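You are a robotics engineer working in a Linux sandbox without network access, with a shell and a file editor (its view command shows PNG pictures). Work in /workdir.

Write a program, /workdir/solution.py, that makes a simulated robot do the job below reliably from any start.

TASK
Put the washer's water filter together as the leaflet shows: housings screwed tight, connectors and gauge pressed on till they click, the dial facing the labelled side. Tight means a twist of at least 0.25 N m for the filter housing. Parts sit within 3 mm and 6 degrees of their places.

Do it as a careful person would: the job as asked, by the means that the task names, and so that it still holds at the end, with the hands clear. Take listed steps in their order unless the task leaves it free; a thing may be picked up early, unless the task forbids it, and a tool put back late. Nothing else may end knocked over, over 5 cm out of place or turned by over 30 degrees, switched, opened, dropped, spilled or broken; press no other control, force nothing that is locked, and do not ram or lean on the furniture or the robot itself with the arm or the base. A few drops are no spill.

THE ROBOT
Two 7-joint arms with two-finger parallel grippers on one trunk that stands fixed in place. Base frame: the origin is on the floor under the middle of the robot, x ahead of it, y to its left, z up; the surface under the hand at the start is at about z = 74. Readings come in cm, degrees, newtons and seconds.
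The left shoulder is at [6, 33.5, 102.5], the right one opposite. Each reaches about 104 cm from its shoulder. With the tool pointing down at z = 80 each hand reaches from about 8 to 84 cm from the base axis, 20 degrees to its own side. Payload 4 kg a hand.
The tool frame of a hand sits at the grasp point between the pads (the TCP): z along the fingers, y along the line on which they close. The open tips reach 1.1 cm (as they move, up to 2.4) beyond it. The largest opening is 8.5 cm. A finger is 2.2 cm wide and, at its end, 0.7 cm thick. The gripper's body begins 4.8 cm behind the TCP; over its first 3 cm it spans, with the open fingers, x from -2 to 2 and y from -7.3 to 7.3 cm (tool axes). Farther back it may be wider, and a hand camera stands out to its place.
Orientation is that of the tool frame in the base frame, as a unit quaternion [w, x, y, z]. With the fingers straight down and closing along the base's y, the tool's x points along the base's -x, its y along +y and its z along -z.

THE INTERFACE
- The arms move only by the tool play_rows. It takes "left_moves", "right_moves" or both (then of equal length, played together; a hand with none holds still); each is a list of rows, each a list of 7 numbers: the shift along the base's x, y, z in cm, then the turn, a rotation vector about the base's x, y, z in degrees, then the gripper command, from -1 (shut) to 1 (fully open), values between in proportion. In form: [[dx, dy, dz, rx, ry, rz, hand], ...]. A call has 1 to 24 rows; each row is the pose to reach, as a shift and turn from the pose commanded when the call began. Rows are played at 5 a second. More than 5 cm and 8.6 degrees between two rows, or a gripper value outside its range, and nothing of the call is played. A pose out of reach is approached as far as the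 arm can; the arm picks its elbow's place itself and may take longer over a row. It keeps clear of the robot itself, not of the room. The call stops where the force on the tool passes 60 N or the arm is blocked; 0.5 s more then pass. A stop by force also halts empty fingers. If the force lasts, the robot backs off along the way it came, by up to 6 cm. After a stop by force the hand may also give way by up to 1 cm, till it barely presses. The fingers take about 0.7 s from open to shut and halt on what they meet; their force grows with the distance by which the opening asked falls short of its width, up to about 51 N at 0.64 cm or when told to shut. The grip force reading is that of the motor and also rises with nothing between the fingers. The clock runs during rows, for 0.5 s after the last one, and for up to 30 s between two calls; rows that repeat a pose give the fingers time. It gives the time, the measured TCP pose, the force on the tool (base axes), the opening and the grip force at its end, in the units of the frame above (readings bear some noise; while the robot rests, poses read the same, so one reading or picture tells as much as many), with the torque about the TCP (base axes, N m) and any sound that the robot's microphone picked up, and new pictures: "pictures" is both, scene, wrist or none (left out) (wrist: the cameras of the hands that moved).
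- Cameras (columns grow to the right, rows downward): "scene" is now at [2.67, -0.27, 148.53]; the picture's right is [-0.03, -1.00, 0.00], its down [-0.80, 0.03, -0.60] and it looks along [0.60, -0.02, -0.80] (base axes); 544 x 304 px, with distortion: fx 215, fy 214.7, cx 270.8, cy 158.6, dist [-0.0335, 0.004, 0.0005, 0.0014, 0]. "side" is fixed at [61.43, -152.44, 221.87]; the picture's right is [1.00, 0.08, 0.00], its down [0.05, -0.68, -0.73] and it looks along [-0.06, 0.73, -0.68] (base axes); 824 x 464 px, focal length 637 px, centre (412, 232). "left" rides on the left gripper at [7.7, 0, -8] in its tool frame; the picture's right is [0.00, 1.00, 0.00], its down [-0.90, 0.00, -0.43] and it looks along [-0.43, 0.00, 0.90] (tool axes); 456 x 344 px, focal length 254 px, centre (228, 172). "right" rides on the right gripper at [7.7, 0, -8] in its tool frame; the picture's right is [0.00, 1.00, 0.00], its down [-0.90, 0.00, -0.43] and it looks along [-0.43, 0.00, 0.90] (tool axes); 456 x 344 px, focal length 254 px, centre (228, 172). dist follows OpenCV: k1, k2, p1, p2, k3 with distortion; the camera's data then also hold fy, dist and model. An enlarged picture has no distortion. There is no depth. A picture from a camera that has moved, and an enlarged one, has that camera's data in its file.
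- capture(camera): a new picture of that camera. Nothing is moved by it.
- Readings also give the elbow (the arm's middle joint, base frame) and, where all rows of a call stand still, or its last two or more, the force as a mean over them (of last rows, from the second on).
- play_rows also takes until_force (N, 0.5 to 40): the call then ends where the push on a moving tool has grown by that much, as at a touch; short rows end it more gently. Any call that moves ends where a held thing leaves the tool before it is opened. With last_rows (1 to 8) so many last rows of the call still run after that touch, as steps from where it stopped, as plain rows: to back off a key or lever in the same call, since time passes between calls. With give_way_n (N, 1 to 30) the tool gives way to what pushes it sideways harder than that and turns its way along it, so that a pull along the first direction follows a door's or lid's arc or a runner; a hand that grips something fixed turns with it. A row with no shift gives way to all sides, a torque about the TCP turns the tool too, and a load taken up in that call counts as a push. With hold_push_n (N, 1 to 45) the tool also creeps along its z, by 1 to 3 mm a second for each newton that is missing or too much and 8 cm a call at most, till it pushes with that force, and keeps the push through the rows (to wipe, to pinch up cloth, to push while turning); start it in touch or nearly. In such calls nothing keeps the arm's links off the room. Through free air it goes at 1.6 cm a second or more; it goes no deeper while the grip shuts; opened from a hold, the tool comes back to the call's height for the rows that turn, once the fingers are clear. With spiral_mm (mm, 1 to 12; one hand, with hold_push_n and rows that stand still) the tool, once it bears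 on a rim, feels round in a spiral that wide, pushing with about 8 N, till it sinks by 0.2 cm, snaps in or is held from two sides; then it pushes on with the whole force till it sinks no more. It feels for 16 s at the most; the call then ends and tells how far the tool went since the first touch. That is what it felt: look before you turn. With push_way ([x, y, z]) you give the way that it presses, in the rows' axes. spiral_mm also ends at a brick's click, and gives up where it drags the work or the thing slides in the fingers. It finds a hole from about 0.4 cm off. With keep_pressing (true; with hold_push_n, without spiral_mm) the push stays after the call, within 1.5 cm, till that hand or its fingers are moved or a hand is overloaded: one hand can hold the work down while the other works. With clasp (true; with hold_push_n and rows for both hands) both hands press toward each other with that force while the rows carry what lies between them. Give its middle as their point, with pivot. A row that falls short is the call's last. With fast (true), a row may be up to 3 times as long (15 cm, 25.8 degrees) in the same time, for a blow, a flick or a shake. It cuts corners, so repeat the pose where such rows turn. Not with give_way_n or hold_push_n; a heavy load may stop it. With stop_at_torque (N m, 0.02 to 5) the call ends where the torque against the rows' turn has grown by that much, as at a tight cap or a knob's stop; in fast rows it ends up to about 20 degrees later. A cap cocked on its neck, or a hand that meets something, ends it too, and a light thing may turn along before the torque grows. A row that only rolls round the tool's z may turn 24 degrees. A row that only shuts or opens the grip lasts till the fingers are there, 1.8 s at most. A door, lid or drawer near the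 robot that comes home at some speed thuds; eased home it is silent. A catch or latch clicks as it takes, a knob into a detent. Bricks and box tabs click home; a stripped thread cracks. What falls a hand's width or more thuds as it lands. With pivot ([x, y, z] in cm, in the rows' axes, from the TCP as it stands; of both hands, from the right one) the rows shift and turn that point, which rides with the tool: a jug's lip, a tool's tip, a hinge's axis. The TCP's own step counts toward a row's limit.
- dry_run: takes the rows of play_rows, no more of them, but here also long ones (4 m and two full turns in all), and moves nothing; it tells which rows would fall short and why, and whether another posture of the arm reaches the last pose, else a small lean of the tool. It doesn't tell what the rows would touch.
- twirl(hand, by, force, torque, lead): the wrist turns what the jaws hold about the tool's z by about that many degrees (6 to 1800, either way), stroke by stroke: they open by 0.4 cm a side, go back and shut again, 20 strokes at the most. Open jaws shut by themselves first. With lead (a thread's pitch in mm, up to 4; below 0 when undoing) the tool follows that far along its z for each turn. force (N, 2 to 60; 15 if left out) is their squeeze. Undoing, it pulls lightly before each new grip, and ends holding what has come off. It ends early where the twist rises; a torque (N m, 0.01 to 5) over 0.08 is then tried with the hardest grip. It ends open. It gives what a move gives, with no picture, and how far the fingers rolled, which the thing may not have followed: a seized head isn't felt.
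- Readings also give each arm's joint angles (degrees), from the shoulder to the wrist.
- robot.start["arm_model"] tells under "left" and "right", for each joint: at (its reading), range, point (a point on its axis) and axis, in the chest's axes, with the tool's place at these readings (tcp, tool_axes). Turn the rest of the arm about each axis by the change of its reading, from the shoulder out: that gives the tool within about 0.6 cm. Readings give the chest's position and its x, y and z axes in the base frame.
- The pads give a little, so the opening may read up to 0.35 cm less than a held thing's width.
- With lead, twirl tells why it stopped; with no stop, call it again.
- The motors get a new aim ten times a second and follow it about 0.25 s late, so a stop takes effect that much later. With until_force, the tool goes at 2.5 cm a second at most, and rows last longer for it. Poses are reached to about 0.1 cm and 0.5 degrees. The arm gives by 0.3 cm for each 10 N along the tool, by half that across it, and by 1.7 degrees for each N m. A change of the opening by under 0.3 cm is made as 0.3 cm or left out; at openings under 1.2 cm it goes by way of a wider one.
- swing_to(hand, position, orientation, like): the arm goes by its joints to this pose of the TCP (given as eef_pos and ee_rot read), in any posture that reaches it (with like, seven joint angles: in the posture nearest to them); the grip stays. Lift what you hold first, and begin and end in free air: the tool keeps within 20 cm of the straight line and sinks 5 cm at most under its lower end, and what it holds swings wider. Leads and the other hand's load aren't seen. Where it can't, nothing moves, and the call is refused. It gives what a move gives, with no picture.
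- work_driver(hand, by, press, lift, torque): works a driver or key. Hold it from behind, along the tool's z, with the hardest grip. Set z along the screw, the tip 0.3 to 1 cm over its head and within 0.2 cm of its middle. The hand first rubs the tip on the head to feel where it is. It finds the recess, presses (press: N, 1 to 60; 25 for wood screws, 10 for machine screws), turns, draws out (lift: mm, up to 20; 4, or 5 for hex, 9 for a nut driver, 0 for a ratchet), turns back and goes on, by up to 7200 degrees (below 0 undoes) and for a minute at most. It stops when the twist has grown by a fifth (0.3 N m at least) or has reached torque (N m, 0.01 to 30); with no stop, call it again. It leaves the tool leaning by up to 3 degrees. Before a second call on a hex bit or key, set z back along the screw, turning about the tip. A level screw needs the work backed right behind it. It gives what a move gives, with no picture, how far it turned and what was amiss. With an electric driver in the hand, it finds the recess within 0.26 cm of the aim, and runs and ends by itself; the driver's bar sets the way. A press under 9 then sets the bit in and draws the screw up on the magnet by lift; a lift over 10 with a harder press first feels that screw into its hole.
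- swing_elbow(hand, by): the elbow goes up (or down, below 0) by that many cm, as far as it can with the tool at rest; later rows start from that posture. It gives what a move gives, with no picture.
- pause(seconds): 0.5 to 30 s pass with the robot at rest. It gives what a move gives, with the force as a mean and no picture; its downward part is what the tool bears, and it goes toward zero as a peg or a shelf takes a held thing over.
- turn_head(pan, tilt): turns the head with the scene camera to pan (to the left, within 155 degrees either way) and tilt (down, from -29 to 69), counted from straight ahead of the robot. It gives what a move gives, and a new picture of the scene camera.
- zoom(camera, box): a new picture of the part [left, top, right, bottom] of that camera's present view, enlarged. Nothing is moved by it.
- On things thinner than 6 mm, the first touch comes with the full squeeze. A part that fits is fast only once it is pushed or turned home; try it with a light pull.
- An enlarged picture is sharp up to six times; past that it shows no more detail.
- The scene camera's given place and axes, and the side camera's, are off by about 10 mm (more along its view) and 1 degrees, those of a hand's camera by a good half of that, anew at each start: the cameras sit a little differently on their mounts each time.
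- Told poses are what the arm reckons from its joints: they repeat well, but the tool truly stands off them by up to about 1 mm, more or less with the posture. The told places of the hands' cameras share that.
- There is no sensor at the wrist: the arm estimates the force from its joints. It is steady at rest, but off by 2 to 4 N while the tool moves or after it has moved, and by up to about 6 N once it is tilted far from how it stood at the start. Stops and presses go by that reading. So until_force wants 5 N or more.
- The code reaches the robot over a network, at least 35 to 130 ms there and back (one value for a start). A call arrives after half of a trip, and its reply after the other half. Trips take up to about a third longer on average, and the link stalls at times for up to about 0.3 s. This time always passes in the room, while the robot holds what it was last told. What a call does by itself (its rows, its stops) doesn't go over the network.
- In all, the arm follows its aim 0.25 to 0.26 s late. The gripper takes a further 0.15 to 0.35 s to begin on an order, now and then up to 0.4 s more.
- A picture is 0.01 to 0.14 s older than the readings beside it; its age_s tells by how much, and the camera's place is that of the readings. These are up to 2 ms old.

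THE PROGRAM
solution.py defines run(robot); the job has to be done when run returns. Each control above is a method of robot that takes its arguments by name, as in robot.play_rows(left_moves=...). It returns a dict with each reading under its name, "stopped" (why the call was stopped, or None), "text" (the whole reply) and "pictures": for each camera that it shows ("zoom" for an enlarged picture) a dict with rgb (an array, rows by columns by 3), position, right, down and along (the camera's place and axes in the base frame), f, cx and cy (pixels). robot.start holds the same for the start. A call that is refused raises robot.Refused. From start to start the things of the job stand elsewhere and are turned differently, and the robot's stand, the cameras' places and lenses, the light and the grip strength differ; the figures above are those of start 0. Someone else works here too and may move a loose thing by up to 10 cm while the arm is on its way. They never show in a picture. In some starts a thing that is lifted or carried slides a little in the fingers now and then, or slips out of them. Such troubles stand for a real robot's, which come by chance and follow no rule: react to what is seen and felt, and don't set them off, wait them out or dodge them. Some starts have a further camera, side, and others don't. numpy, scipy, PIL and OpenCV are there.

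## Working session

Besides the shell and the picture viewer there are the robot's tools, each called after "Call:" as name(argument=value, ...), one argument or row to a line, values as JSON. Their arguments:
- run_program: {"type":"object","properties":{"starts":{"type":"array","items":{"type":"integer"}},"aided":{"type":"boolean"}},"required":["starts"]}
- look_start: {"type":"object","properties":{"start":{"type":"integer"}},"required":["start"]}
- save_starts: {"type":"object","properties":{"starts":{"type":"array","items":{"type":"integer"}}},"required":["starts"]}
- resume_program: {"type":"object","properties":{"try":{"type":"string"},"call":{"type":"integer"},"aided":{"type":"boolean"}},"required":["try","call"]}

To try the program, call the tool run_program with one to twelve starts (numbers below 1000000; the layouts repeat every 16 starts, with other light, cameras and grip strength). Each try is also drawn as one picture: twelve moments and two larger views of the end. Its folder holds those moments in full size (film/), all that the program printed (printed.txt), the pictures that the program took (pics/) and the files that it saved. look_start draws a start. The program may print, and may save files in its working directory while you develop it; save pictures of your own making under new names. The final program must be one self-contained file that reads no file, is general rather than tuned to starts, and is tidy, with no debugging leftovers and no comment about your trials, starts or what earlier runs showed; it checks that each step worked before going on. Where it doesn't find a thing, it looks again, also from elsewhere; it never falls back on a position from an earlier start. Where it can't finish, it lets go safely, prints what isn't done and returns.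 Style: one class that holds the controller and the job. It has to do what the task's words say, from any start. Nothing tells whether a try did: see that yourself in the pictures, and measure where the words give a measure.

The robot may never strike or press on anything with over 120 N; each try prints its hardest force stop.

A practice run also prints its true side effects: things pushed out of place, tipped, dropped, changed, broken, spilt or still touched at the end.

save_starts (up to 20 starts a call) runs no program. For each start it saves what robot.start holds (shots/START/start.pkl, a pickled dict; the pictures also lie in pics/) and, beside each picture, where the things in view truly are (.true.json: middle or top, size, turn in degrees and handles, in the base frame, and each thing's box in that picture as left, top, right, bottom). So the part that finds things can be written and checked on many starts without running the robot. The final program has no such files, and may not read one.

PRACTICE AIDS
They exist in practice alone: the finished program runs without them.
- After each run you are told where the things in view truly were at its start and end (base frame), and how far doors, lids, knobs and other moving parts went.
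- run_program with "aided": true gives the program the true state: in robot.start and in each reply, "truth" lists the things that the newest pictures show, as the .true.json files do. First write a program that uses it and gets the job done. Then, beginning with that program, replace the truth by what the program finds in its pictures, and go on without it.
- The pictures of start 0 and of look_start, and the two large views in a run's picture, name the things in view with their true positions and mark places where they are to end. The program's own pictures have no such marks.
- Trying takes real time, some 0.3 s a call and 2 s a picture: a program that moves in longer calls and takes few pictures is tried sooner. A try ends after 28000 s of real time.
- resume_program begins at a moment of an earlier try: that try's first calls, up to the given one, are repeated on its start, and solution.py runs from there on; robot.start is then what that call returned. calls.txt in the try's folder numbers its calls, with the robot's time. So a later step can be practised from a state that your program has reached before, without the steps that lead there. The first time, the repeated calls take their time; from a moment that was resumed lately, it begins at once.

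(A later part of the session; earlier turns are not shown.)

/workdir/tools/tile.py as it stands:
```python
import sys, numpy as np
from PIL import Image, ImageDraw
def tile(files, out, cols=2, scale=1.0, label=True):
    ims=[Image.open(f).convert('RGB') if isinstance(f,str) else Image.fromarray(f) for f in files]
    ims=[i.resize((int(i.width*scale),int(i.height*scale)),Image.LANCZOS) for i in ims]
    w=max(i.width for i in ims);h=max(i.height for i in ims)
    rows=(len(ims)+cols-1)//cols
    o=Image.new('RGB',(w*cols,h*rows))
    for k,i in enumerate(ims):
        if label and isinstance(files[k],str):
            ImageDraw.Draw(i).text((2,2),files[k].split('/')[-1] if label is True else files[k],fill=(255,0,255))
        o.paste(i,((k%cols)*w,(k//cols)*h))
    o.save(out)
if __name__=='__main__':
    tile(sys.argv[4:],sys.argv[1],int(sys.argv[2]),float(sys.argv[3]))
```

```bash
cd /workdir; cat src/a_geo.py src/b_things.py
```

```text
"""Puts the washer's water filter together as its leaflet shows.

Lengths are in cm and angles in degrees. A pose is a 4 x 4 matrix; most helpers also take
stacks of them. Everything on the table is modelled by convex pieces, which serve both to
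find it in pictures and to keep the hands clear of it.
"""
from types import SimpleNamespace

import cv2
import numpy as np
from scipy.ndimage import gaussian_filter1d
from scipy.optimize import least_squares
from scipy.spatial.transform import Rotation

UP = np.array([0.0, 0.0, 1.0])


# ------------------------------------------------------------------------------------ poses

def shift(x=0.0, y=0.0, z=0.0):
    x, y, z = np.broadcast_arrays(x, y, z)
    pose = np.tile(np.eye(4), x.shape + (1, 1))
    pose[..., :3, 3] = np.stack([x, y, z], -1)
    return pose


def turn(axis, degrees):
    i, j = {'x': (1, 2), 'y': (2, 0), 'z': (0, 1)}[axis]
    angle = np.radians(degrees)
    pose = np.tile(np.eye(4), np.shape(angle) + (1, 1))
    pose[..., i, i] = pose[..., j, j] = np.cos(angle)
    pose[..., j, i], pose[..., i, j] = np.sin(angle), -np.sin(angle)
    return pose


def twist(six):
    """The pose of a shift followed by a rotation vector."""
    pose = shift(*six[:3])
    pose[:3, :3] = Rotation.from_rotvec(six[3:], degrees=True).as_matrix()
    return pose


def step_between(start, end):
    """The shift and the rotation vector, in base axes, that lead from one pose to another."""
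    rotation = Rotation.from_matrix(end[:3, :3] @ start[:3, :3].T)
    return np.r_[end[:3, 3] - start[:3, 3], rotation.as_rotvec(degrees=True)]


def line(start, end, count):
    """Evenly spaced poses after start, up to end."""
    step = step_between(start, end)
    base = shift(*-start[:3, 3]) @ start
    return [shift(*start[:3, 3]) @ twist(step * k / count) @ base for k in range(1, count + 1)]


def apply(pose, points):
    return points @ np.swapaxes(pose[..., :3, :3], -1, -2) + pose[..., None, :3, 3]


def length(vectors):
    return np.linalg.norm(vectors, axis=-1)


def unit(vectors):
    return vectors / np.maximum(length(vectors), 1e-9)[..., None]


def tilt(pose):
    """Angle between a pose's z axis and the vertical."""
    return np.degrees(np.arccos(np.clip(pose[..., 2, 2], -1, 1)))


def pointing_down(yaw, lean=0.0):
    """A tool orientation; with lean, the fingers swing away from the hand camera's side."""
    return turn('z', yaw) @ turn('y', 180.0 - lean)


# ------------------------------------------------------------------------------------- arms

SIDES = {'left': 1, 'right': -1}
SHOULDER = np.array([6.0, 33.0, 102.48])
UPPER_ARM, FOREARM, WRIST_TO_TCP = 42.07, 31.43, 30.95
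LINK_OFFSETS = (1.18, -1.3)
JOINT_LOW = np.array([-165, 0, -165, 8, -150, 10, -168])
JOINT_HIGH = np.array([165, 120, 165, 143, 150, 115, 168])
SWIVEL = 22.0           # how far the elbow is held out from its highest place
SWIVEL_PLAY = 14.0      # and by how much it may wander
FULL_OPENING = 8.5
LENS = shift(7.7, 0, -8) @ turn('y', -25.6) @ turn('z', 90)


def shoulder(hand):
    return SHOULDER * (1, SIDES[hand], 1)


def wrist_offset(hand, poses):
    return poses[..., :3, 3] - WRIST_TO_TCP * poses[..., :3, 2] - shoulder(hand)


def elbow_axes(hand, reach):
    """The directions up and outward, square to the line from shoulder to wrist."""
    along = unit(reach)
    up = unit(UP - along[..., 2:] * along)
    return up, np.cross(up, along) * SIDES[hand]


def zyz(matrix):
    return np.degrees(np.stack([np.arctan2(matrix[..., 1, 2], matrix[..., 0, 2]),
                                np.arccos(np.clip(matrix[..., 2, 2], -1, 1)),
                                np.arctan2(matrix[..., 2, 1], -matrix[..., 2, 0])], -1))


def plain_joints(hand, poses, swivel):
    """Elbow-up inverse kinematics of an arm without sideways offsets; beyond reach joint 4 is 0."""
    reach = wrist_offset(hand, poses)
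    span = length(reach)[..., None]
    up, out = elbow_axes(hand, reach)
    near = np.clip((UPPER_ARM ** 2 - FOREARM ** 2 + span ** 2) / (2 * span * UPPER_ARM), -.9999, .9999)
    aside = np.cos(np.radians(swivel)) * up + np.sin(np.radians(swivel)) * out
    z = near * reach / span + np.sqrt(1 - near ** 2) * aside
    x = unit(reach - z * np.sum(reach * z, -1, keepdims=True))
    upper = np.stack([x, np.cross(z, x), z], -1)
    bend = (span[..., 0] ** 2 - UPPER_ARM ** 2 - FOREARM ** 2) / (2 * UPPER_ARM * FOREARM)
    elbow = np.degrees(np.arccos(np.clip(bend, -1, 1)))
    lower = upper @ turn('y', elbow)[..., :3, :3]
    wrist = np.swapaxes(lower, -1, -2) @ (poses @ turn('z', 180))[..., :3, :3]
    side = SIDES[hand]
    return np.concatenate([zyz(upper) * (-side, 1, side), elbow[..., None], zyz(wrist) * (side, 1, side)], -1)


def pose_for(hand, joints, offsets=LINK_OFFSETS):
    """Forward kinematics."""
    side = SIDES[hand]
    q = np.moveaxis(joints * (-side, 1, side, 1, side, 1, side), -1, 0)
    return (shift(*shoulder(hand)) @ turn('z', q[0]) @ turn('y', q[1]) @ shift(y=side * offsets[0])
            @ turn('z', q[2]) @ shift(z=UPPER_ARM) @ turn('y', q[3]) @ shift(0, side * offsets[1], FOREARM)
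            @ turn('z', q[4]) @ turn('y', q[5]) @ turn('z', q[6] + 180) @ shift(z=WRIST_TO_TCP))


def joints_for(hand, poses, swivel=SWIVEL):
    """Inverse kinematics, corrected once for the links' sideways offsets."""
    joints = plain_joints(hand, poses, swivel)
    corrected = poses.copy()
    corrected[..., :3, 3] -= (pose_for(hand, joints) - pose_for(hand, joints, (0, 0)))[..., :3, 3]
    return plain_joints(hand, corrected, swivel)


def slack(hand, poses):
    """Degrees by which the worst joint stays in its working range, wherever the elbow wanders."""
    joints = np.stack([joints_for(hand, poses, SWIVEL + play) for play in (-SWIVEL_PLAY, SWIVEL_PLAY)])
    off_trunk = 3 * (wrist_offset(hand, poses)[..., 0] - 12)
    return np.minimum(np.minimum(joints - JOINT_LOW, JOINT_HIGH - joints).min(axis=(0, -1)), off_trunk)


def within_reach(hand, poses):
    """The poses, drawn level toward the shoulder where the arm would be stretched."""
    reach = wrist_offset(hand, poses)
    allowed = np.sqrt(np.maximum((UPPER_ARM + FOREARM - 1.0) ** 2 - reach[..., 2] ** 2, 0))
    back = unit(reach[..., :2]) * np.maximum(length(reach[..., :2]) - allowed, 0)[..., None]
    return shift(-back[..., 0], -back[..., 1]) @ poses


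def tip_reach(opening):
    """How far the fingertips stand beyond the TCP."""
    return np.sqrt(5.75 ** 2 - (opening / 2 - 0.55) ** 2) - 3.3


def hand_spheres(opening):
    """Spheres (x, y, z, radius) in the tool frame that cover fingers, body, cameras and wrist."""
    half, tip = opening / 2, tip_reach(opening)
    finger = [(x, half + y, tip - back, 0) for x in (-1.1, -.37, .37, 1.1)
              for back, thick in ((0, .7), (.7, .8), (1.4, 1.15), (2.4, 1.3), (3.5, 1.3)) for y in (0, thick)]
    links = [(x, y, z, 1.1) for x in (-.7, .7)
             for y, z in ((half + 1.1, tip - 4.3), (half + 2.1, tip - 5.6), (half * .6 + 3.7, tip * .5 - 6.3))]
    one_side = np.array(finger + links + [(0, 3, -6.9, 2.1), (0, 5, -9, 2), (6, 3.3, -14, 2.3)])
    middle = [(0, 0, -6.9, 2.1), (0, 0, -10.5, 4.2), (0, 0, -14, 4.4), (0, 0, -19, 4.6), (0, 0, -25, 5.5),
              (0, 0, -31, 6), (8, 0, -8.8, 1.9), (6, 0, -10.5, 1.6), (6, 0, -14, 2.3), (-4.3, 0, -10.5, 2.2)]
    return np.vstack([one_side, one_side * (1, -1, 1, 1), middle])


# ----------------------------------------------------------------------------------- shapes

def turned(profile, colour, at=np.eye(4), core=(0.0, 0.0)):
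    """A convex piece: (height, radius) pairs swept round a rectangle of half sides core."""
    profile, core = np.array(profile, float), np.array(core, float)
    angles = (np.arange(48) + .5) * np.pi / 24
    round_ = np.stack([np.cos(angles), np.sin(angles)], -1)
    corners = np.vstack([np.c_[np.sign(round_) * core + radius * round_, np.full(48, z)] for z, radius in profile])
    corners = apply(at, corners)
    middle = corners.mean(0)
    return SimpleNamespace(profile=profile, core=core, colour=colour, inverse=np.linalg.inv(at), corners=corners,
                           middle=middle, size=length(corners - middle).max())


def post(radius, bottom, top, colour, x=0.0, y=0.0, bevel=0.0):
    return turned([(bottom, radius), (top - bevel - 1e-3, radius), (top, radius - bevel)], colour, shift(x, y))


def block(xs, ys, bottom, top, colour, at=np.eye(4)):
    core = (np.ptp(xs) / 2 - .1, np.ptp(ys) / 2 - .1)
    return turned([(bottom, .1), (top, .1)], colour, at @ shift(np.mean(xs), np.mean(ys)), core)


def distance_to(piece, points):
    """Signed distance of points, given in the frame of the piece's thing."""
    local = points @ piece.inverse[:3, :3].T + piece.inverse[:3, 3]
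    heights, radii = piece.profile.T
    beside = np.abs(local[..., :2]) - piece.core
    across = (length(np.maximum(beside, 0)) + np.minimum(beside.max(-1), 0)
              - np.interp(local[..., 2], heights, radii))
    along = np.maximum(heights[0] - local[..., 2], local[..., 2] - heights[-1])
    return np.hypot(np.maximum(across, 0), np.maximum(along, 0)) + np.minimum(np.maximum(across, along), 0)


# ----------------------------------------------------------------------------------- things
# The manifold's frame has its origin on the table under the middle boss, x away from the
# labelled side and y toward IN. A part's frame has its origin at its foot and z up its axis.

TABLE = 74.0
WORK_AREA = np.array([[24.0, -60.0], [100.0, 60.0]])
BOSSES = {'sediment': (8.2, 'white'), 'carbon': (0.0, 'black'), 'resin': (-8.2, 'orange')}
PORTS = {'inlet': (14.6, 'blue'), 'outlet': (-14.6, 'green')}
GAUGE_PORT = -19.2
BOSS_TOP, SPIGOT_TOP, PORT_TOP, GAUGE_PORT_TOP, RACK_TOP = 4.3, 5.8, 5.3, 4.35, 1.2

MANIFOLD = [block((-5.2, 5.2), (-22.5, 18.5), 0, .3, None), block((-3.6, 3.6), (-20.9, 16.9), .3, 2.65, 'dark'),
            block((-3.6, 3.6), (-20.9, 16.9), 2.65, 2.7, 'dark'),
            *(post(2.2, 2.7, BOSS_TOP, 'dark', y=y, bevel=.2) for y, _ in BOSSES.values()),
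            *(post(.65, BOSS_TOP, SPIGOT_TOP, colour, y=y, bevel=.2) for y, colour in BOSSES.values()),
            *(post(1.4, 2.7, 3.5, colour, y=y) for y, colour in PORTS.values()),
            *(post(1.03, 3.5, PORT_TOP, 'brass', y=y, bevel=.1) for y, _ in PORTS.values()),
            post(.88, 2.7, GAUGE_PORT_TOP, 'brass', y=GAUGE_PORT, bevel=.1)]
RACK = [block((9.12, 13.86), (-8.45, 18.45), 0, .45, 'wood'),
        block((10.1, 10.68), (-6.6, 16.5), .45, RACK_TOP, 'wood'), block((12.3, 12.88), (-6.6, 16.5), .45, RACK_TOP, 'wood')]
STAND = [block((9.5, 13.5), (-24.1, -11.8), 0, .8, 'wood'),
         post(1.18, .8, 2.05, 'wood', 11.5, -14.8), post(1.0, .8, 2.3, 'wood', 11.5, -20.8)]
FIXTURES = MANIFOLD + RACK + STAND
LEDGES = [(MANIFOLD[2], 2.7), (MANIFOLD[0], .3), (RACK[0], RACK_TOP), (STAND[0], .8)]
LEAFLET = [block((0, .4), (-21, 21), 0, 27.5, 'white', turn('y', 15))]
SPINS = turn('z', np.arange(0, 360, 15))
FACINGS = turn('z', np.array([0, 180]))


def fingers(opening):
    """The two fingers, in the tool frame."""
    half, tip = opening / 2, tip_reach(opening)
    return [block((-1.2, 1.2), (side * half, side * (half + thick)), tip - 8, tip - back, None)
            for side in (-1, 1) for back, thick in ((0, .8), (1.2, 1.4), (3.5, 3.5))]


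def hold(height, lean, depth, width, final=False, at=np.eye(4)):
    """A grasp across a part's axis with the fingertips depth beyond it; a final one can seat the part."""
    pose = at @ shift(z=height) @ pointing_down(0, lean) @ shift(z=depth - tip_reach(width))
    return SimpleNamespace(pose=pose, width=width, final=final, lean=abs(lean))


def top_holds(height, depth, width, final_lean):
    return [hold(height, lean, depth * np.cos(np.radians(2 * lean)), width, abs(lean) <= final_lean)
            for lean in (0, -15, 15, -30, 30)]


def side_holds(heights, radius, width, final_lean=0):
    """Grasps of a lying part, as deep as the table allows and a little less."""
    holds = []
    for lean in range(45, 136, 15):
        angle = np.radians(lean)
        depth = min(1.2, (radius - .13 - 1.1 * abs(np.cos(angle))) / np.sin(angle))
        holds += [hold(height, sign * lean, depth - less, width, lean <= final_lean)
                  for height in heights for sign in (1, -1) for less in ((0, .3) if radius < 1.5 else (0,))]
    return holds


def thing(name, pieces, key, rests, **more):
    """Something to look for by its key piece's colour; rests are its ways to stand over the origin."""
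    return SimpleNamespace(name=name, pieces=pieces, key=key, rests=np.array(rests), pose=None, **more)


def part(kind, name, pieces, key, holds, seat, entry, radius=None, standing=(0,), spins=SPINS):
    """A part with its seat on the manifold; entry is the height of what it has to pass on its way there."""
    height = max(piece.corners[:, 2].max() for piece in pieces)
    centred = shift(z=-height / 2)
    standing = [shift(z=height / 2) @ turn('y', angle) @ centred for angle in standing]
    lying = list(shift(z=radius) @ turn('z', np.arange(0, 360, 10)) @ turn('y', -90) @ centred) if radius else []
    return thing(name, pieces, pieces[key], standing + lying, kind=kind, holds=holds, spins=spins, height=height,
                 seat=shift(0, *seat), entry=entry, stands=bool(standing), lying=np.array(lying[::3]), seated=False)


def ring(name, y):
    pieces = [turned([(0, 2.5), (.07, 2.68), (.25, 2.75), (.43, 2.68), (.5, 2.5)], 'red'), post(2.25, .24, .26, None)]
    holds = [hold(0, 0, depth, .77, True, shift(0, 2.36, .25) @ turn('x', -roll) @ facing)
             for roll, depth in ((0, .16), (10, .25)) for facing in FACINGS]
    return part('ring', f'sealing ring of the {name} stage', pieces, 0, holds, (y, 2.65), SPIGOT_TOP)


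def cartridge(name, y, colour):
    pieces = [post(1.89, 0, .5, 'grey'), post(1.87, .5, 7.5, colour), post(1.89, 7.5, 8, 'grey', bevel=.1)]
    holds = top_holds(6.9, 1.0, 3.78, 30) + side_holds([6.2], 1.89, 3.78, 45)
    return part('cartridge', f'{name} cartridge', pieces, 1, holds, (y, BOSS_TOP), SPIGOT_TOP, 1.89)


def housing(name, y):
    pieces = [post(2.83, 0, 1.9, 'white'), post(2.58, 1.9, 9.65, 'teal', bevel=.3)]
    holds = top_holds(8.4, .8, 5.17, 0) + side_holds([5.5, 7.0], 2.65, 5.17)
    return part('housing', f'housing of the {name} stage', pieces, 1, holds, (y, 3.2), BOSS_TOP + 8, 2.76, (0, 180))


def strainer(y):
    pieces = [post(.6, 0, .01, 'grey'), turned([(.01, .6), (.1, .7), (.3, .7)], 'yellow'), post(.63, .3, 2.85, 'grey'),
              post(.7, 2.85, 3.2, 'yellow', bevel=.1)]
    holds = top_holds(2.65, .35, 1.35, 15) + side_holds([2.1], .7, 1.35)
    return part('strainer', 'strainer', pieces, 3, holds, (y, 3.5), PORT_TOP, .7, (0, 180))


def connector(name, y, colour):
    pieces = [turned([(0, 1.38), (3.5, 1.38), (3.8, 1.09)], colour), post(.65, 3.8, 6, colour, bevel=.1)]
    holds = top_holds(5.1, .9, 1.28, 0) + side_holds([2.2], 1.38, 2.76)
    return part('connector', f'{name} connector', pieces, 0, holds, (y, 3.5), PORT_TOP + 1.4, 1.38)


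def gauge():
    """Its dial faces along -x."""
    pieces = [turned([(0, .4), (.1, .49), (1.6, .49)], 'brass'), post(.76, 1.6, 2.6, 'brass'),
              turned([(-.92, 2.1), (.77, 2.1), (.92, 1.95)], 'grey', shift(z=4.6) @ turn('y', 90))]
    holds = top_holds(4.6, .8, 4.19, 30) + side_holds([4.6], .98, 4.19, 60)
    return part('gauge', 'gauge', pieces, 1, holds, (GAUGE_PORT, 2.75), GAUGE_PORT_TOP, .98, (), FACINGS)


def parts_in_order():
    """The parts, in the order of the leaflet's steps."""
    return [*(ring(name, y) for name, (y, _) in BOSSES.items()),
            *(cartridge(name, y, colour) for name, (y, colour) in BOSSES.items()),
            *(housing(name, y) for name, (y, _) in BOSSES.items()), strainer(PORTS['inlet'][0]),
            *(connector(name, y, colour) for name, (y, colour) in PORTS.items()), gauge()]
```

```bash
cd /workdir; cat src/c_sight.py
```

```text
# ------------------------------------------------------------------------------------ sight
# A view holds a picture in multiples of the table's colour, which takes out exposure and
# colour cast. A colour is the mean and spread of log(red/green), log(blue/green), log(green).

COLOURS = {
    'table': ((0.0, 0.0, -.08), (.025, .045, .25)),
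    'wood': ((.11, -.15, -.25), (.05, .08, .35)),
    'dark': ((-.08, .16, -.85), (.05, .08, .35)),
    'black': ((-.03, .07, -1.4), (.06, .09, .35)),
    'white': ((-.055, .11, .05), (.035, .06, .25)),
    'grey': ((-.075, .16, -.15), (.04, .06, .35)),
    'teal': ((-.21, .15, -.3), (.05, .06, .2)),
    'red': ((.8, .15, -.95), (.2, .12, .35)),
    'orange': ((.33, -.63, -.55), (.06, .17, .3)),
    'yellow': ((.04, -.54, .05), (.04, .16, .22)),
    'brass': ((.15, -.57, -.5), (.06, .2, .45)),
    'green': ((-.52, -.28, -.3), (.11, .11, .35)),
    'blue': ((-.46, .59, -.55), (.12, .1, .35))}
CONTRASTS = np.array([[.25, 1.0, .5], [.25, -1.0, .5], [.25, 0.0, -1.0]], np.float32)


def camera_pose(picture):
    pose = shift(*picture['position'])
    pose[:3, :3] = Rotation.from_matrix(np.array([picture[axis] for axis in ('right', 'down', 'along')]).T).as_matrix()
    return pose


def make_view(picture, camera, things):
    """The view of an undistorted picture, taken from the given camera pose."""
    view = SimpleNamespace(camera=camera, focal=picture['f'], centre=np.array([picture['cx'], picture['cy']]) - .5,
                           rgb=picture['rgb'].astype(np.float32), hidden=np.zeros(picture['rgb'].shape[:2], bool))
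    pixels = np.argwhere(~cover(view, things))[::23]
    bare = pixels[in_work_area(on_level(view, pixels[:, ::-1], TABLE))]
    view.rgb /= np.median(view.rgb[tuple((bare if len(bare) > 50 else pixels).T)], 0) + 1e-3
    return view


def in_work_area(places):
    return np.all((places[..., :2] > WORK_AREA[0]) & (places[..., :2] < WORK_AREA[1]), -1)


def project(view, points):
    local = (points - view.camera[:3, 3]) @ view.camera[:3, :3]
    return local[..., :2] / np.maximum(local[..., 2:], 1.0) * view.focal + view.centre


def on_level(view, pixels, height):
    """Where the pixels' rays meet a level plane."""
    rays = np.insert((pixels - view.centre) / view.focal, 2, 1, -1) @ view.camera[:3, :3].T
    return view.camera[:3, 3] + rays * (height - view.camera[2, 3]) / np.minimum(rays[..., 2:], -.05)


def pixels_per_cm(view, point):
    return view.focal / max((point - view.camera[:3, 3]) @ view.camera[:3, 2], 1.0)


def reframe(view, corner, size, scale):
    """The view's picture from a corner on, scaled; what lies outside it counts as hidden."""
    warp = np.c_[np.eye(2), -np.asarray(corner)] * scale
    rgb = cv2.GaussianBlur(view.rgb, (0, 0), .45 / scale) if scale < .8 else view.rgb
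    size = tuple(int(side) for side in size)
    return SimpleNamespace(camera=view.camera, focal=view.focal * scale, centre=(view.centre - corner) * scale,
                           rgb=cv2.warpAffine(rgb, warp, size, borderMode=cv2.BORDER_REPLICATE),
                           hidden=cv2.warpAffine(view.hidden.astype(np.uint8), warp, size, borderValue=1) > 0)


def close_up(view, pieces, poses, margin, scale):
    """The part of the view that shows the pieces at any of the poses, with a margin in pixels."""
    corners = np.vstack([piece.corners[::4] for piece in pieces])
    pixels = project(view, apply(np.array(poses), corners)).reshape(-1, 2).clip(0, view.hidden.shape[::-1])
    corner = np.floor(pixels.min(0) - margin)
    return reframe(view, corner, (pixels.max(0) + margin - corner) * scale + 1, scale)


def draw(view, pieces, pose):
    """Numbers each pixel by the piece that shows there, from 1; also gives the corners on each outline."""
    eye = (view.camera[:3, 3] - pose[:3, 3]) @ pose[:3, 2]
    labels, outlines = np.zeros(view.hidden.shape, np.uint8), {}
    for k in sorted(range(len(pieces)), key=lambda k: -round(abs(pieces[k].middle[2] - eye), 3)):
        pixels = project(view, apply(pose, pieces[k].corners))
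        hull = cv2.convexHull(pixels.astype(np.float32), returnPoints=False)[:, 0]
        cv2.fillConvexPoly(labels, np.round(pixels[hull] * 16).astype(np.int32), k + 1, shift=4)
        outlines[k] = pieces[k].corners[hull]
    return labels, outlines


def cover(view, things):
    """The pixels on or next to the things."""
    labels = np.zeros(view.hidden.shape, np.uint8)
    for thing in things:
        labels |= draw(view, thing.pieces, thing.pose)[0]
    return cv2.dilate(labels, np.ones((5, 5))) > 0


def colour_chances(view, colours):
    """One channel for each colour: how likely a pixel is to show it rather than the table or wood."""
    red, green, blue = np.moveaxis(np.log(view.rgb + .06) - np.log(1.06), -1, 0)
    shade = np.stack([red - green, blue - green, green], -1)
    means, spreads = np.array([COLOURS[name] for name in ('table', 'wood', *colours)], np.float32).transpose(1, 0, 2)
    fits = (1 + np.sum(((shade[..., None, :] - means) / spreads) ** 2, -1) / 6) ** -5
    return fits[..., 2:] / (fits[..., 2:] + fits[..., :1] + fits[..., 1:2] + 2e-3) * ~view.hidden[..., None]


def colours_of(pieces):
    return sorted({piece.colour for piece in pieces} - {None})


def edge_directions(channels, sharp):
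    """Twice the direction of the edge at each pixel, as a vector no longer than 1."""
    across, down = (cv2.Sobel(channels, cv2.CV_32F, *order) / 8 for order in ((1, 0), (0, 1)))
    doubled = np.stack([np.sum(across ** 2 - down ** 2, -1), 2 * np.sum(across * down, -1)], -1)
    return doubled / (np.sum(across ** 2 + down ** 2, -1, keepdims=True) + sharp ** 2)


def outline(view, pieces, pose):
    """Visible points on the pieces' outlines, in the thing's frame, with their outward normals in the picture."""
    labels, outlines = draw(view, pieces, pose)
    labels[view.hidden] = 0
    labels[[0, 1, -2, -1]] = labels[:, [0, 1, -2, -1]] = 0
    points, normals = [], []
    for k, corners in outlines.items():
        corners = np.vstack([corners, corners[:1]])
        sides = np.diff(project(view, apply(pose, corners)), axis=0)
        run = np.r_[0, np.cumsum(length(sides))]
        stations = np.linspace(0, run[-1], int(np.clip(run[-1] / 3, 12, 150)), endpoint=False)
        along = np.stack([np.interp(stations, run, column) for column in corners.T], -1)
        outward = unit(sides)[np.searchsorted(run[:-1], stations, 'right') - 1, ::-1] * (1, -1)
        inside = np.round(project(view, apply(pose, along)) - outward).astype(int)
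        visible = labels[tuple(np.clip(inside[:, ::-1], 0, np.array(labels.shape) - 1).T)] == k + 1
        points.append(along[visible])
        normals.append(outward[visible])
    return np.vstack(points), np.vstack(normals)


def nearest_edges(channels, pixels, normals, width):
    """How far along its normal each pixel's best edge lies, and how much that edge is to be trusted.

    The last channel tells where the thing's colours are; an edge at which they end is preferred.
    """
    offsets = np.arange(-width - 1.5, width + 1.6, .5)
    places = pixels[:, None] + normals[:, None] * offsets[:, None]
    sideways = normals[:, None, ::-1] * (1, -1)
    profile = sum(cv2.remap(channels, (places + k * sideways).astype(np.float32), None, cv2.INTER_LINEAR,
                            borderMode=cv2.BORDER_REPLICATE) for k in (-1, 0, 1)) / 3
    slope = 2 * length(gaussian_filter1d(profile[..., :3], 1.3, axis=1, order=1, mode='nearest'))
    ending = np.maximum(-gaussian_filter1d(profile[..., 3], 3, axis=1, order=1, mode='nearest'), 0)[:, 1:-1]
    before, here, after = slope[:, :-2], slope[:, 1:-1], slope[:, 2:]
    peaks = (np.sqrt(here) * (1 + 15 * ending) * np.exp(-(offsets[1:-1] / width) ** 2)
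             * ((here >= before) & (here >= after)))
    best = np.arange(len(pixels)), peaks.argmax(1)
    fraction = (before - after)[best] / np.minimum((before - 2 * here + after)[best], -1e-6)
    return offsets[1:-1][best[1]] + .25 * fraction.clip(-1, 1), np.minimum(here[best] / .04, 1) * (peaks[best] > 0)


def fit(view, pieces, pose, frame, play, widths=(.4, .3, .2, .14, .1, .1)):
    """Moves a pose till its outlines lie on the picture's edges; play is its freedom in the given frame."""
    scale = pixels_per_cm(view, frame[:3, 3])
    view = close_up(view, pieces, [pose], 2 * scale, 1)
    channels = np.dstack([view.rgb @ CONTRASTS, colour_chances(view, colours_of(pieces)).max(-1)])
    inner, change = np.linalg.inv(frame) @ pose, np.zeros(6)
    for width in widths:
        pose = frame @ twist(change) @ inner
        points, normals = outline(view, pieces, pose)
        if len(points) < 12:
            break
        pixels = project(view, apply(pose, points))
        reach = max(width * scale, 1.5)
        offsets, trust = nearest_edges(channels, pixels, normals, reach)
        slopes = np.stack([np.sum((project(view, apply(frame @ twist(change + nudge) @ inner, points)) - pixels)
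                                  * normals, -1) for nudge in np.eye(6) * 1e-3], -1) * 1e3
        step, prior = np.zeros(6), 1 / np.square(play)
        for _ in range(8):
            weights = trust / (1 + ((offsets - slopes @ step) / (reach / 3)) ** 2) / (.05 * scale + .5) ** 2
            step = np.linalg.solve(slopes.T * weights @ slopes + np.diag(prior),
                                   slopes.T * weights @ offsets - prior * change)
        change = change + step
    return frame @ twist(change) @ inner


def extent(pieces):
    """The middle of a thing and its radius about that."""
    corners = np.vstack([piece.corners for piece in pieces])
    middle = (corners.min(0) + corners.max(0)) / 2
    return middle, length(corners - middle).max()


def stencil(view, pieces, pose, colours):
    """Weights on edge directions and colour chances that add up to about 1 where the pieces show."""
    labels = draw(view, pieces, pose)[0]
    left, top, width, height = cv2.boundingRect(cv2.dilate(labels, np.ones((7, 7))))
    box = np.s_[top:top + height, left:left + width]
    labels, shown = labels[box], ~view.hidden[box]
    if np.count_nonzero(labels * shown) <= np.count_nonzero(labels) / 4:
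        return None, None
    around = (cv2.dilate(labels, np.ones((7, 7))) > 0) & (labels == 0) & shown
    areas = np.array([[piece.colour == colour for colour in colours] for piece in pieces])[labels - (labels > 0)]
    areas &= labels[..., None] > 0
    lines = edge_directions(cv2.GaussianBlur(np.dstack([labels > 0, areas]).astype(np.float32), (0, 0), .6), .2)
    lines, areas = lines * shown[..., None], areas * shown[..., None]
    sizes = areas.sum((0, 1)) + 1e-3
    patches = (areas / sizes - .7 * around[..., None] / (around.sum() + 1)) * np.sqrt(sizes) / np.sqrt(sizes).sum()
    return (left, top), np.dstack([lines / (length(lines).sum() + 1e-3), patches]).astype(np.float32) * .6


def search(view, pieces, poses, span):
    """Slides each pose level by up to span; gives the best likeness to the picture and its pose."""
    middle, radius = extent(pieces)
    fineness = max(24 / radius, 4)
    scale, slide = fineness / pixels_per_cm(view, apply(poses[0], middle[None])[0]), int(span * fineness)
    window, colours = close_up(view, pieces, poses, (slide + 6) / scale, scale), colours_of(pieces)
    edges = edge_directions(window.rgb @ CONTRASTS, .02) * ~window.hidden[..., None]
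    seen = np.pad(np.dstack([edges, colour_chances(window, colours)]), ((slide, slide), (slide, slide), (0, 0)))
    best = -1.0, poses[0]
    for pose in poses:
        corner, weights = stencil(window, pieces, pose, colours)
        if corner is None:
            continue
        patch = seen[corner[1]:, corner[0]:][:weights.shape[0] + 2 * slide, :weights.shape[1] + 2 * slide]
        scores = sum(cv2.matchTemplate(patch[..., k], weights[..., k], cv2.TM_CCORR) for k in range(seen.shape[2]))
        _, score, _, peak = cv2.minMaxLoc(scores)
        if score > best[0]:
            here = apply(pose, middle[None])[0]
            best = score, shift(*on_level(window, project(window, here) + peak - slide, here[2]) - here) @ pose
    return best


def blobs(view, key, known):
    """Pixels at which a piece's colour gathers over the work area, the likeliest first."""
    scale = 3 / pixels_per_cm(view, on_level(view, view.centre, TABLE))
    small = reframe(view, np.zeros(2), np.array(view.hidden.shape[::-1]) * scale, scale)
    places = on_level(small, np.indices(small.hidden.shape).T.swapaxes(0, 1), TABLE)
    chance = colour_chances(small, [key.colour])[..., 0] * in_work_area(places) * (1 - .8 * cover(small, known))
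    chance = cv2.GaussianBlur(chance, (0, 0), 2 * min(key.size, 10))
    for _ in range(6):
        _, height, _, peak = cv2.minMaxLoc(chance)
        if height > .01:
            yield np.array(peak) / scale
        cv2.circle(chance, peak, int(4 * key.size + 2), 0, -1)


def mosaic(views):
    """One view out of several that were taken from the same place."""
    focal, centre, size = 830, np.array([760, 220]), (1520, 600)
    tiles = [reframe(view, view.centre - centre * view.focal / focal, size, focal / view.focal) for view in views]
    weights = np.array([cv2.distanceTransform(np.uint8(~tile.hidden), cv2.DIST_L1, 3) for tile in tiles]) + 1e-4
    rgb = sum(tile.rgb * weight[..., None] for tile, weight in zip(tiles, weights / weights.sum(0)))
    return SimpleNamespace(camera=views[0].camera, focal=focal, centre=centre, rgb=rgb, hidden=weights.max(0) < 1)


def calibrate(sightings):
    """A hand camera's mounting error and the manifold's pose, from pairs of told camera pose and pose seen from it."""
    def misfit(values):
        error, manifold = twist(values[:6]), twist(np.r_[values[6:9], 0, 0, values[9]])
        misses = []
        for told, seen in sightings:
            looked_at = told[:3, 3] + told[:3, 2] * (seen[2, 3] - told[2, 3]) / told[2, 2]
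            around = looked_at + 6 * np.vstack([np.eye(3)[:2], -np.eye(3)[:2]])
            misses.append(apply(told @ error @ np.linalg.inv(told) @ seen @ np.linalg.inv(manifold), around) - around)
        return np.r_[np.ravel(misses) / .1, values[:6], (values[8] - TABLE) / .1]
    start = np.r_[np.zeros(6), step_between(np.eye(4), sightings[0][1])[[0, 1, 2, 5]]]
    result = least_squares(misfit, start, loss='soft_l1')
    return twist(result.x[:6]), twist(np.r_[result.x[6:9], 0, 0, result.x[9]]), np.abs(result.fun[:-7]).max() * .1
```

```bash
cd /workdir; cat src/d_motion.py src/e_look.py; cat src/x_data.py; cat tools/dev.py; cat /tmp/v.py
```

```text
class FilterAssembler:
    """Drives the robot and does the job."""

    def __init__(self, robot):
        self.robot = robot
        self.state = dict(robot.start)
        self.opening = {hand: FULL_OPENING for hand in SIDES}
        self.load = {hand: None for hand in SIDES}
        self.table = TABLE
        self.things = []

    # ------------------------------------------------------------------------------ moving

    def call(self, control, **arguments):
        reply = getattr(self.robot, control)(**arguments)
        self.state.update(reply)
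        return reply

    def pose(self, hand):
        w, x, y, z = self.state[f'{hand}_ee_rot']
        pose = shift(*self.state[f'{hand}_eef_pos'])
        pose[:3, :3] = Rotation.from_quat([x, y, z, w]).as_matrix()
        return pose

    def play(self, hand, steps, **options):
        """Plays rows of shifts and turns with the present opening; returns why they stopped."""
        command = 2 * self.opening[hand] / FULL_OPENING - 1
        rows = [[*map(float, step), float(command)] for step in steps]
        return self.call('play_rows', **{f'{hand}_moves': rows}, pictures='none', **options)['stopped']

    def follow(self, hand, waypoints, **options):
        """Runs through the waypoints as fast as rows may; returns why it stopped short."""
        rows, last, before = [], self.pose(hand), self.pose(hand)
        for waypoint in waypoints:
            for pose in line(before, waypoint, 1 + int(8 * self.row_share(before, waypoint))):
                if self.row_share(last, pose) > 1:
                    rows.append(before)
                    last = before
                before = pose
        rows.append(before)
        while rows:
            start = self.pose(hand)
            rows[:1] = line(start, rows[0], 1 + int(self.row_share(start, rows[0]) / 1.02))
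            count = next((k for k, row in enumerate(rows[:24]) if length(step_between(start, row)[3:]) > 165), 24)
            stopped = self.play(hand, [step_between(start, row) for row in rows[:count]], **options)
            if stopped:
                return stopped
            del rows[:count]
        return None

    @staticmethod
    def row_share(start, end):
        step = step_between(start, end)
        return max(length(step[:3]) / 4.8, length(step[3:]) / 8.3)

    def move(self, hand, *waypoints):
        stopped = self.follow(hand, waypoints)
        if stopped:
            raise RuntimeError(f'the {hand} hand {stopped}')

    def grip(self, hand, opening):
        self.opening[hand] = float(np.clip(opening, 0, FULL_OPENING))
        self.play(hand, [np.zeros(6)])
        return self.state[f'{hand}_width']

    def swivel(self, hand):
        up, out = elbow_axes(hand, wrist_offset(hand, self.pose(hand)))
        elbow = self.state[f'{hand}_elbow'] - shoulder(hand)
        return np.degrees(np.arctan2(elbow @ out, elbow @ up))

    def settle(self, hand, goal):
        """Swings the arm into the planned posture if it fell short or its elbow has wandered."""
        joints = self.state[f'{hand}_joint angles']
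        miss = step_between(self.pose(hand), goal)
        if (abs(self.swivel(hand) - SWIVEL) > SWIVEL_PLAY + 4 or min(joints[1], joints[5]) < 0
                or length(miss[:3]) > .5 or length(miss[3:]) > 2):
            x, y, z, w = Rotation.from_matrix(goal[:3, :3]).as_quat()
            self.call('swing_to', hand=hand, position=goal[:3, 3].tolist(), orientation=[w, x, y, z],
                      like=joints_for(hand, goal).tolist())

    def clearance(self, poses, spheres, but=()):
        """For each pose, the least gap (up to 3 cm) between spheres riding on it and the known things."""
        points = apply(poses, spheres[:, :3])
        radii = np.broadcast_to(spheres[:, 3], points.shape[:-1])
        gaps = np.full(radii.shape, 3.0)
        for thing in self.things:
            if thing.pose is None or any(thing is other for other in but):
                continue
            local = (points - thing.pose[:3, 3]) @ thing.pose[:3, :3]
            span = max(length(piece.middle) + piece.size for piece in thing.pieces)
            near = length(local) - radii < span + 3
            if near.any():
                nearest = np.min([distance_to(piece, local[near]) for piece in thing.pieces], 0)
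                gaps[near] = np.minimum(gaps[near], nearest - radii[near])
        return gaps.min(-1)

    @staticmethod
    def lowest(poses, spheres):
        return (apply(poses, spheres[:, :3])[..., 2] - spheres[:, 3]).min(-1)

    def route(self, hand, goal, spheres):
        """The lowest way to the goal that passes over everything, found by blending the joints."""
        start = self.pose(hand)
        if self.row_share(start, goal) < 1.5:
            return [goal]
        ends = joints_for(hand, np.stack([start, goal]))
        middle = pose_for(hand, np.linspace(*ends, 30))
        floor = self.lowest(middle, spheres)
        best = None
        for level in self.table + np.arange(9.5, 34, 2):
            high = within_reach(hand, shift(z=np.maximum(level - floor, 0)) @ middle)
            ramps = np.array(line(start, high[0], 8) + line(goal, high[-1], 8))
            at_ends = np.repeat(self.clearance(np.stack([start, goal]), spheres), 8)
            room = min(self.clearance(high, spheres).min() - 2.2,
                       (self.clearance(ramps, spheres) - np.minimum(at_ends, 1.5) + .3).min())
            if best is None or room > best[0] + .1:
                best = room, high
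            if room >= 0:
                break
        if best[0] < -1.7:
            raise RuntimeError(f'the {hand} hand has no free way')
        return [*best[1], goal]

    def travel(self, hand, goal, opening=None):
        """Takes the hand through free air to the goal, setting the opening on the way."""
        spheres = hand_spheres(self.state[f'{hand}_width'])
        if opening is not None:
            self.opening[hand] = opening
            spheres = np.vstack([spheres, hand_spheres(opening)])
        self.move(hand, *self.route(hand, goal, spheres))
        self.settle(hand, goal)

    def park(self, hand):
        side = SIDES[hand]
        self.travel(hand, shift(36, 60 * side, 104) @ pointing_down(100 * side))

    # ----------------------------------------------------------------------------- looking

    def look(self, hand):
        """A view of the hand's camera, with the fingers masked."""
        self.call('pause', seconds=.5)
        picture = self.call('capture', camera=hand)['pictures'][hand]
        self.follow_load(hand)
        own = SimpleNamespace(pieces=fingers(self.state[f'{hand}_width']), pose=self.pose(hand))
        view = make_view(picture, camera_pose(picture) @ self.mount_error[hand], [own] + self.known())
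        view.hidden = cover(view, [own])
        return view

    def look_from(self, hand, point, yaw, lean, distance):
        """A view of the point; the yaw is mirrored for the right hand."""
        camera_at = -LENS[:3, 3] - distance * LENS[:3, 2]
        goal = shift(*point) @ pointing_down(yaw * SIDES[hand], lean) @ shift(*camera_at)
        self.travel(hand, within_reach(hand, goal, 4), FULL_OPENING)
        return self.look(hand)

    def overview(self):
        """The whole table, from enlarged pictures of the head camera."""
        for hand in SIDES:
            self.park(hand)
        whole = self.call('turn_head', pan=0, tilt=50)['pictures']['scene']
        tiles = []
        for corner in ((left, top) for top in (-.26, .075) for left in (-.9, -.315, .27)):
            box = np.array([corner, np.add(corner, (.63, .355))]) * whole['f'] + (whole['cx'], whole['cy'])
            box = box.clip(0, whole['rgb'].shape[1::-1])
            picture = self.call('zoom', camera='scene', box=box.ravel().tolist())['pictures']['zoom']
            tiles.append(make_view(picture, camera_pose(picture) @ self.mount_error['head'], self.known()))
        return mosaic(tiles)

    def surface(self, point):
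        """The height of the table or fixture under a point."""
        if self.manifold.pose is None:
            return self.table
        x, y, _ = apply(np.linalg.inv(self.manifold.pose), point[None])[0]
        return self.table + next((top for piece, top in LEDGES
                                  if distance_to(piece, np.array([x, y, piece.middle[2]])) < 0), 0)

    def find(self, view, wanted):
        """The likeliest pose of a thing in the view, or None."""
        best = LIKENESS, None
        for pixel in blobs(view, wanted.key, self.known()):
            poses = []
            for rest in wanted.rests:
                key = apply(rest, wanted.key.middle[None])[0]
                level = self.surface(on_level(view, pixel, self.table + key[2]) - key)
                poses.append(shift(*on_level(view, pixel, level + key[2]) - key) @ rest)
            found = search(view, wanted.pieces, poses, wanted.key.size / 2 + .8)
            best = max(best, found, key=lambda candidate: candidate[0])
            if best[0] > SURE_LIKENESS:
                break
        return None if best[1] is None else self.refine(view, wanted, best[1])

    def refine(self, view, wanted, pose):
        """The exact pose of a resting thing from a rough one."""
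        middle = apply(pose, extent(wanted.pieces)[0][None])[0]
        play = (1, 1, .05, 3, 3, 10) if 45 < tilt(pose) < 135 else (1, 1, .04, .3, .3, 3)
        return fit(view, wanted.pieces, pose, shift(*middle), play)

    def spot_parts(self, view):
        """Looks for the parts whose places are unknown, those of plain colours first."""
        view.hidden = view.hidden | cover(view, [part for part in self.parts if part.pose is not None])
        for part in sorted(self.parts, key=lambda part: (part.key.colour == 'white') + 2 * (part.kind == 'gauge')):
            if part.pose is None:
                part.pose = self.find(view, part)
                if part.pose is not None:
                    view.hidden = view.hidden | cover(view, [part])

import pickle, time, traceback
np.set_printoptions(precision=2, suppress=True, linewidth=200)
_log = open('log.txt', 'w')
def log(*a):
    _log.write(' '.join(str(x) for x in a) + '\n'); _log.flush()

class Dev(FilterAssembler):
    shots = []
    def call(self, control, **k):
        t = self.state['time_s']
        r = super().call(control, **k)
        if control == 'swing_to': log('   SWING', r['time_s'] - t, self.swivel(k['hand']))
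        if r.get('stopped') or 'reach' in r['text']: log('   STOP', r.get('stopped'), [l for l in r['text'].split('\n') if 'reach' in l])
        return r
    def settle(self, hand, goal):
        log(f"t={self.state['time_s']} {hand} at {goal[:3,3]} slack {slack(hand,goal):.0f} swivel {self.swivel(hand):.0f} miss {step_between(self.pose(hand),goal)} q {self.state[hand+'_joint angles']}")
        super().settle(hand, goal)
    def keep(self, r, key, cam, name, **more):
        pic = dict(r['pictures'][key], cam=cam, name=name, truth=r.get('truth'), **more)
        for h in SIDES: pic[h + '_pose'] = self.pose(h); pic[h + '_width'] = self.state[h + '_width']
        self.shots.append(pic); return pic
    def zoom_at(self, hand, P, rad, name, **more):
        C = self.pose(hand) @ LENS; q = np.linalg.inv(C) @ np.r_[P, 1]; f = self.robot.start['pictures'][hand]['f']
        u, v, r = 228 + f * q[0] / q[2], 172 + f * q[1] / q[2], f * rad / q[2]
        return self.keep(self.call('zoom', camera=hand, box=[max(0, u - r * 1.326), max(0, v - r), min(456, u + r * 1.326), min(344, v + r)]), 'zoom', hand, name, **more)
    def look_pose(self, P, dist, hands):
        best = None
        for hand in hands:
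            yaw, lean = np.meshgrid(np.arange(0, 360, 15), [-30, -15, 0, 15, 30]); yaw = yaw.ravel(); lean = lean.ravel()
            G = shift(*P) @ pointing_down(yaw, lean) @ shift(*(-LENS[:3, 3] - dist * LENS[:3, 2]))
            q = joints_for(hand, G); s = slack(hand, G)
            score = np.minimum(s, 20) - abs(lean) * .1 - abs(q[:, 6] - self.state[hand + '_joint angles'][6]) * .03 + 20 * (np.minimum(self.clearance(G, hand_spheres(8.5)), 2.5) - 2.5)
            k = score.argmax()
            if best is None or score[k] > best[0]: best = score[k], hand, G[k]
        return best[1:]
    def collect(self):
        for hand in SIDES:
            if self.state[hand + '_joint angles'][1] < 0: self.settle(hand, self.pose(hand))
            self.park(hand)
        self.keep(self.call('turn_head', pan=0, tilt=50), 'scene', 'scene', 'head')
        truth = self.state['truth']; p = self.shots[-1]; k = p['f'] / 215
        for i, v in enumerate((-56, 16)):
            for j in (-1, 0, 1):
                u0 = p['cx'] + (j * 126 - 68) * k; v0 = p['cy'] + v * k
                self.keep(self.call('zoom', camera='scene', box=[u0, v0, u0 + 136 * k, v0 + 76 * k]), 'zoom', 'scene', f'tile{i}{j+1}')
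        self.keep(self.call('zoom', camera='scene', box=[p['cx'] - 110 * k, p['cy'] - 115 * k, p['cx'] + 110 * k, p['cy'] + 8 * k]), 'zoom', 'scene', 'leaflet')
        rings = np.array([t['centre'] for t in truth if 'sealing ring' in t['name']]); M = rings.mean(0) - (11.5, 5, 0); M[2] = 74
        L = ([t for t in truth + self.robot.start['truth'] if t['name'] == 'leaflet'] + [dict(centre=M + (29, 5, 0), yaw=-90)])[0]
        self.things = [SimpleNamespace(pieces=MANIFOLD, pose=shift(*M)), SimpleNamespace(pieces=LEAFLET, pose=shift(*L['centre'][:2], 74) @ turn('z', L['yaw'] + 90) @ shift(-9.65))]
        parts = [t for t in truth if t['name'].split()[-1] in ('cartridge', 'strainer', 'housing', 'connector', 'gauge')]
        for t in parts: self.things.append(SimpleNamespace(pieces=[post(3, 0, t['foot_top_z'][1] - 74, None)], pose=shift(*t['centre'][:2], 74)))
        for hand in ('left', 'right'):
            side = SIDES[hand]; P = M + (0, side * 8 - 1, 3)
            for n, (yaw, lean) in enumerate(((20, 0), (90, -15), (180, 0), (100, 5))):
                G = shift(*P) @ pointing_down(yaw * side, lean) @ shift(*(-LENS[:3, 3] - 27 * LENS[:3, 2]))
                if slack(hand, G) > 8: self.travel(hand, G); self.keep(self.call('capture', camera=hand), hand, hand, f'cal{n}', M=M)
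            todo = [t for t in parts if self.look_pose(t['centre'], 23, SIDES)[0] == hand] if hand == 'left' else parts
            parts = [t for t in parts if not any(t is u for u in todo)]
            while todo:
                t = min(todo, key=lambda t: length(t['centre'] - self.pose(hand)[:3, 3])); todo = [u for u in todo if u is not t]
                self.travel(hand, self.look_pose(t['centre'], 23, [hand])[1])
                self.zoom_at(hand, t['centre'], max(t['size']) / 2 + 3, t['name'], target=t)
                self.keep(self.call('capture', camera=hand), hand, hand, 'full', target=t)
            if hand == 'left': self.park(hand)
def run(robot):
    d = Dev(robot)
    try: d.collect()
    except Exception: log(traceback.format_exc())
    pickle.dump(d.shots, open('shots.pkl', 'wb'))
import pickle,sys,glob,time,os
os.chdir('/workdir'); sys.path.insert(0,'/workdir/tools')
from tile import tile
for f in sorted(glob.glob('/workdir/src/[a-w]_*.py')):
    if 'only' in globals() and os.path.basename(f)[0] not in only: continue
    exec(open(f).read(),globals())
np.set_printoptions(precision=2,suppress=True,linewidth=200)
RUNS=sorted(glob.glob('runs/017*'))+['runs/016_start6']
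def shots(d): return pickle.load(open(d+'/shots.pkl','rb'))
def overlay(view,items,k=2,box=None):
    im=cv2.resize((view.rgb*np.array([185,170,140])).clip(0,255).astype(np.uint8),None,fx=k,fy=k,interpolation=cv2.INTER_CUBIC)
    h=cv2.resize(view.hidden.astype(np.uint8),im.shape[1::-1],interpolation=cv2.INTER_NEAREST)>0
    im[h,2]=255
    for pieces,pose in items:
        P,n=outline(view,pieces,pose)
        for u in project(view,apply(pose,P)): cv2.circle(im,tuple((((u+.5)*k-.5)*8).astype(int)),6,(255,0,255),-1,cv2.LINE_AA,3)
    if box is not None:
        c,r=box; u,v=(project(view,np.array(c))*k).astype(int); im=cv2.getRectSubPix(im,(r,r),(float(u),float(v)))
    return im
only='abc'
exec(open('/workdir/tools/dev.py').read())
out=[]
for d in ('runs/017_start20','runs/017_start29','runs/017_start25','runs/017_start19'):
    S=shots(d); s=S[7]; L={'20':(89.4,11.6,-93),'29':(95.8,2.1,-92),'25':(95.9,.9,-97),'19':(91.2,1.9,-85)}[d[-2:]]
    M=shift(*np.round(S[8]['M'])); v=mosaic([make_view(t,camera_pose(t),[]) for t in S[1:7]])
    sc,P=search(v,MANIFOLD,[M@turn('z',a) for a in (-3,0,3)],4); fr=M@shift(3,0,2)
    P=fit(v,MANIFOLD[2:],P,fr,(1,1,1,.5,.05,.5),(.6,.5,.5,.4,.4,.3,.2)); P=fit(v,FIXTURES,P,fr,(1,1,1,1,1,1),(.3,.3,.2,.14,.1,.1))
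    err=np.linalg.inv(v.camera)@M@np.linalg.inv(P)@v.camera; print(sc,step_between(np.eye(4),err))
    w=make_view(s,camera_pose(s)@err,[]); LP=shift(*L[:2],74)@turn('z',L[2]+90)@shift(-9.65)
    out.append(overlay(w,[(LEAFLET,LP)],1))
tile(out,'view/a.png',2,1.2)
```

```bash
cd /workdir; sed -i 's/np.log(view.rgb + .06) - np.log(1.06)/np.log((view.rgb + .06) \/ 1.06)/' src/c_sight.py; cat tools/tile.py; time python /tmp/v.py
```

```text
import sys, numpy as np
from PIL import Image, ImageDraw
def tile(files, out, cols=2, scale=1.0, label=True):
    ims=[Image.open(f).convert('RGB') if isinstance(f,str) else Image.fromarray(f) for f in files]
    ims=[i.resize((int(i.width*scale),int(i.height*scale)),Image.LANCZOS) for i in ims]
    w=max(i.width for i in ims);h=max(i.height for i in ims)
    rows=(len(ims)+cols-1)//cols
    o=Image.new('RGB',(w*cols,h*rows))
    for k,i in enumerate(ims):
        if label and isinstance(files[k],str):
            ImageDraw.Draw(i).text((2,2),files[k].split('/')[-1] if label is True else files[k],fill=(255,0,255))
        o.paste(i,((k%cols)*w,(k//cols)*h))
    o.save(out)
if __name__=='__main__':
    tile(sys.argv[4:],sys.argv[1],int(sys.argv[2]),float(sys.argv[3]))
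0.9441328644752502 [ 0.93 -0.07  0.38  0.41  0.54 -0.04]
0.9084265232086182 [ 0.11  0.49  1.35  0.19 -0.26 -0.24]
0.9371296167373657 [-0.27  0.24  0.06 -0.11 -0.33  0.59]
0.8216938376426697 [-0.18 -0.31  2.69  0.45  0.14 -0.14]
real	0m2.988s
user	0m2.277s
sys	0m0.372s
```

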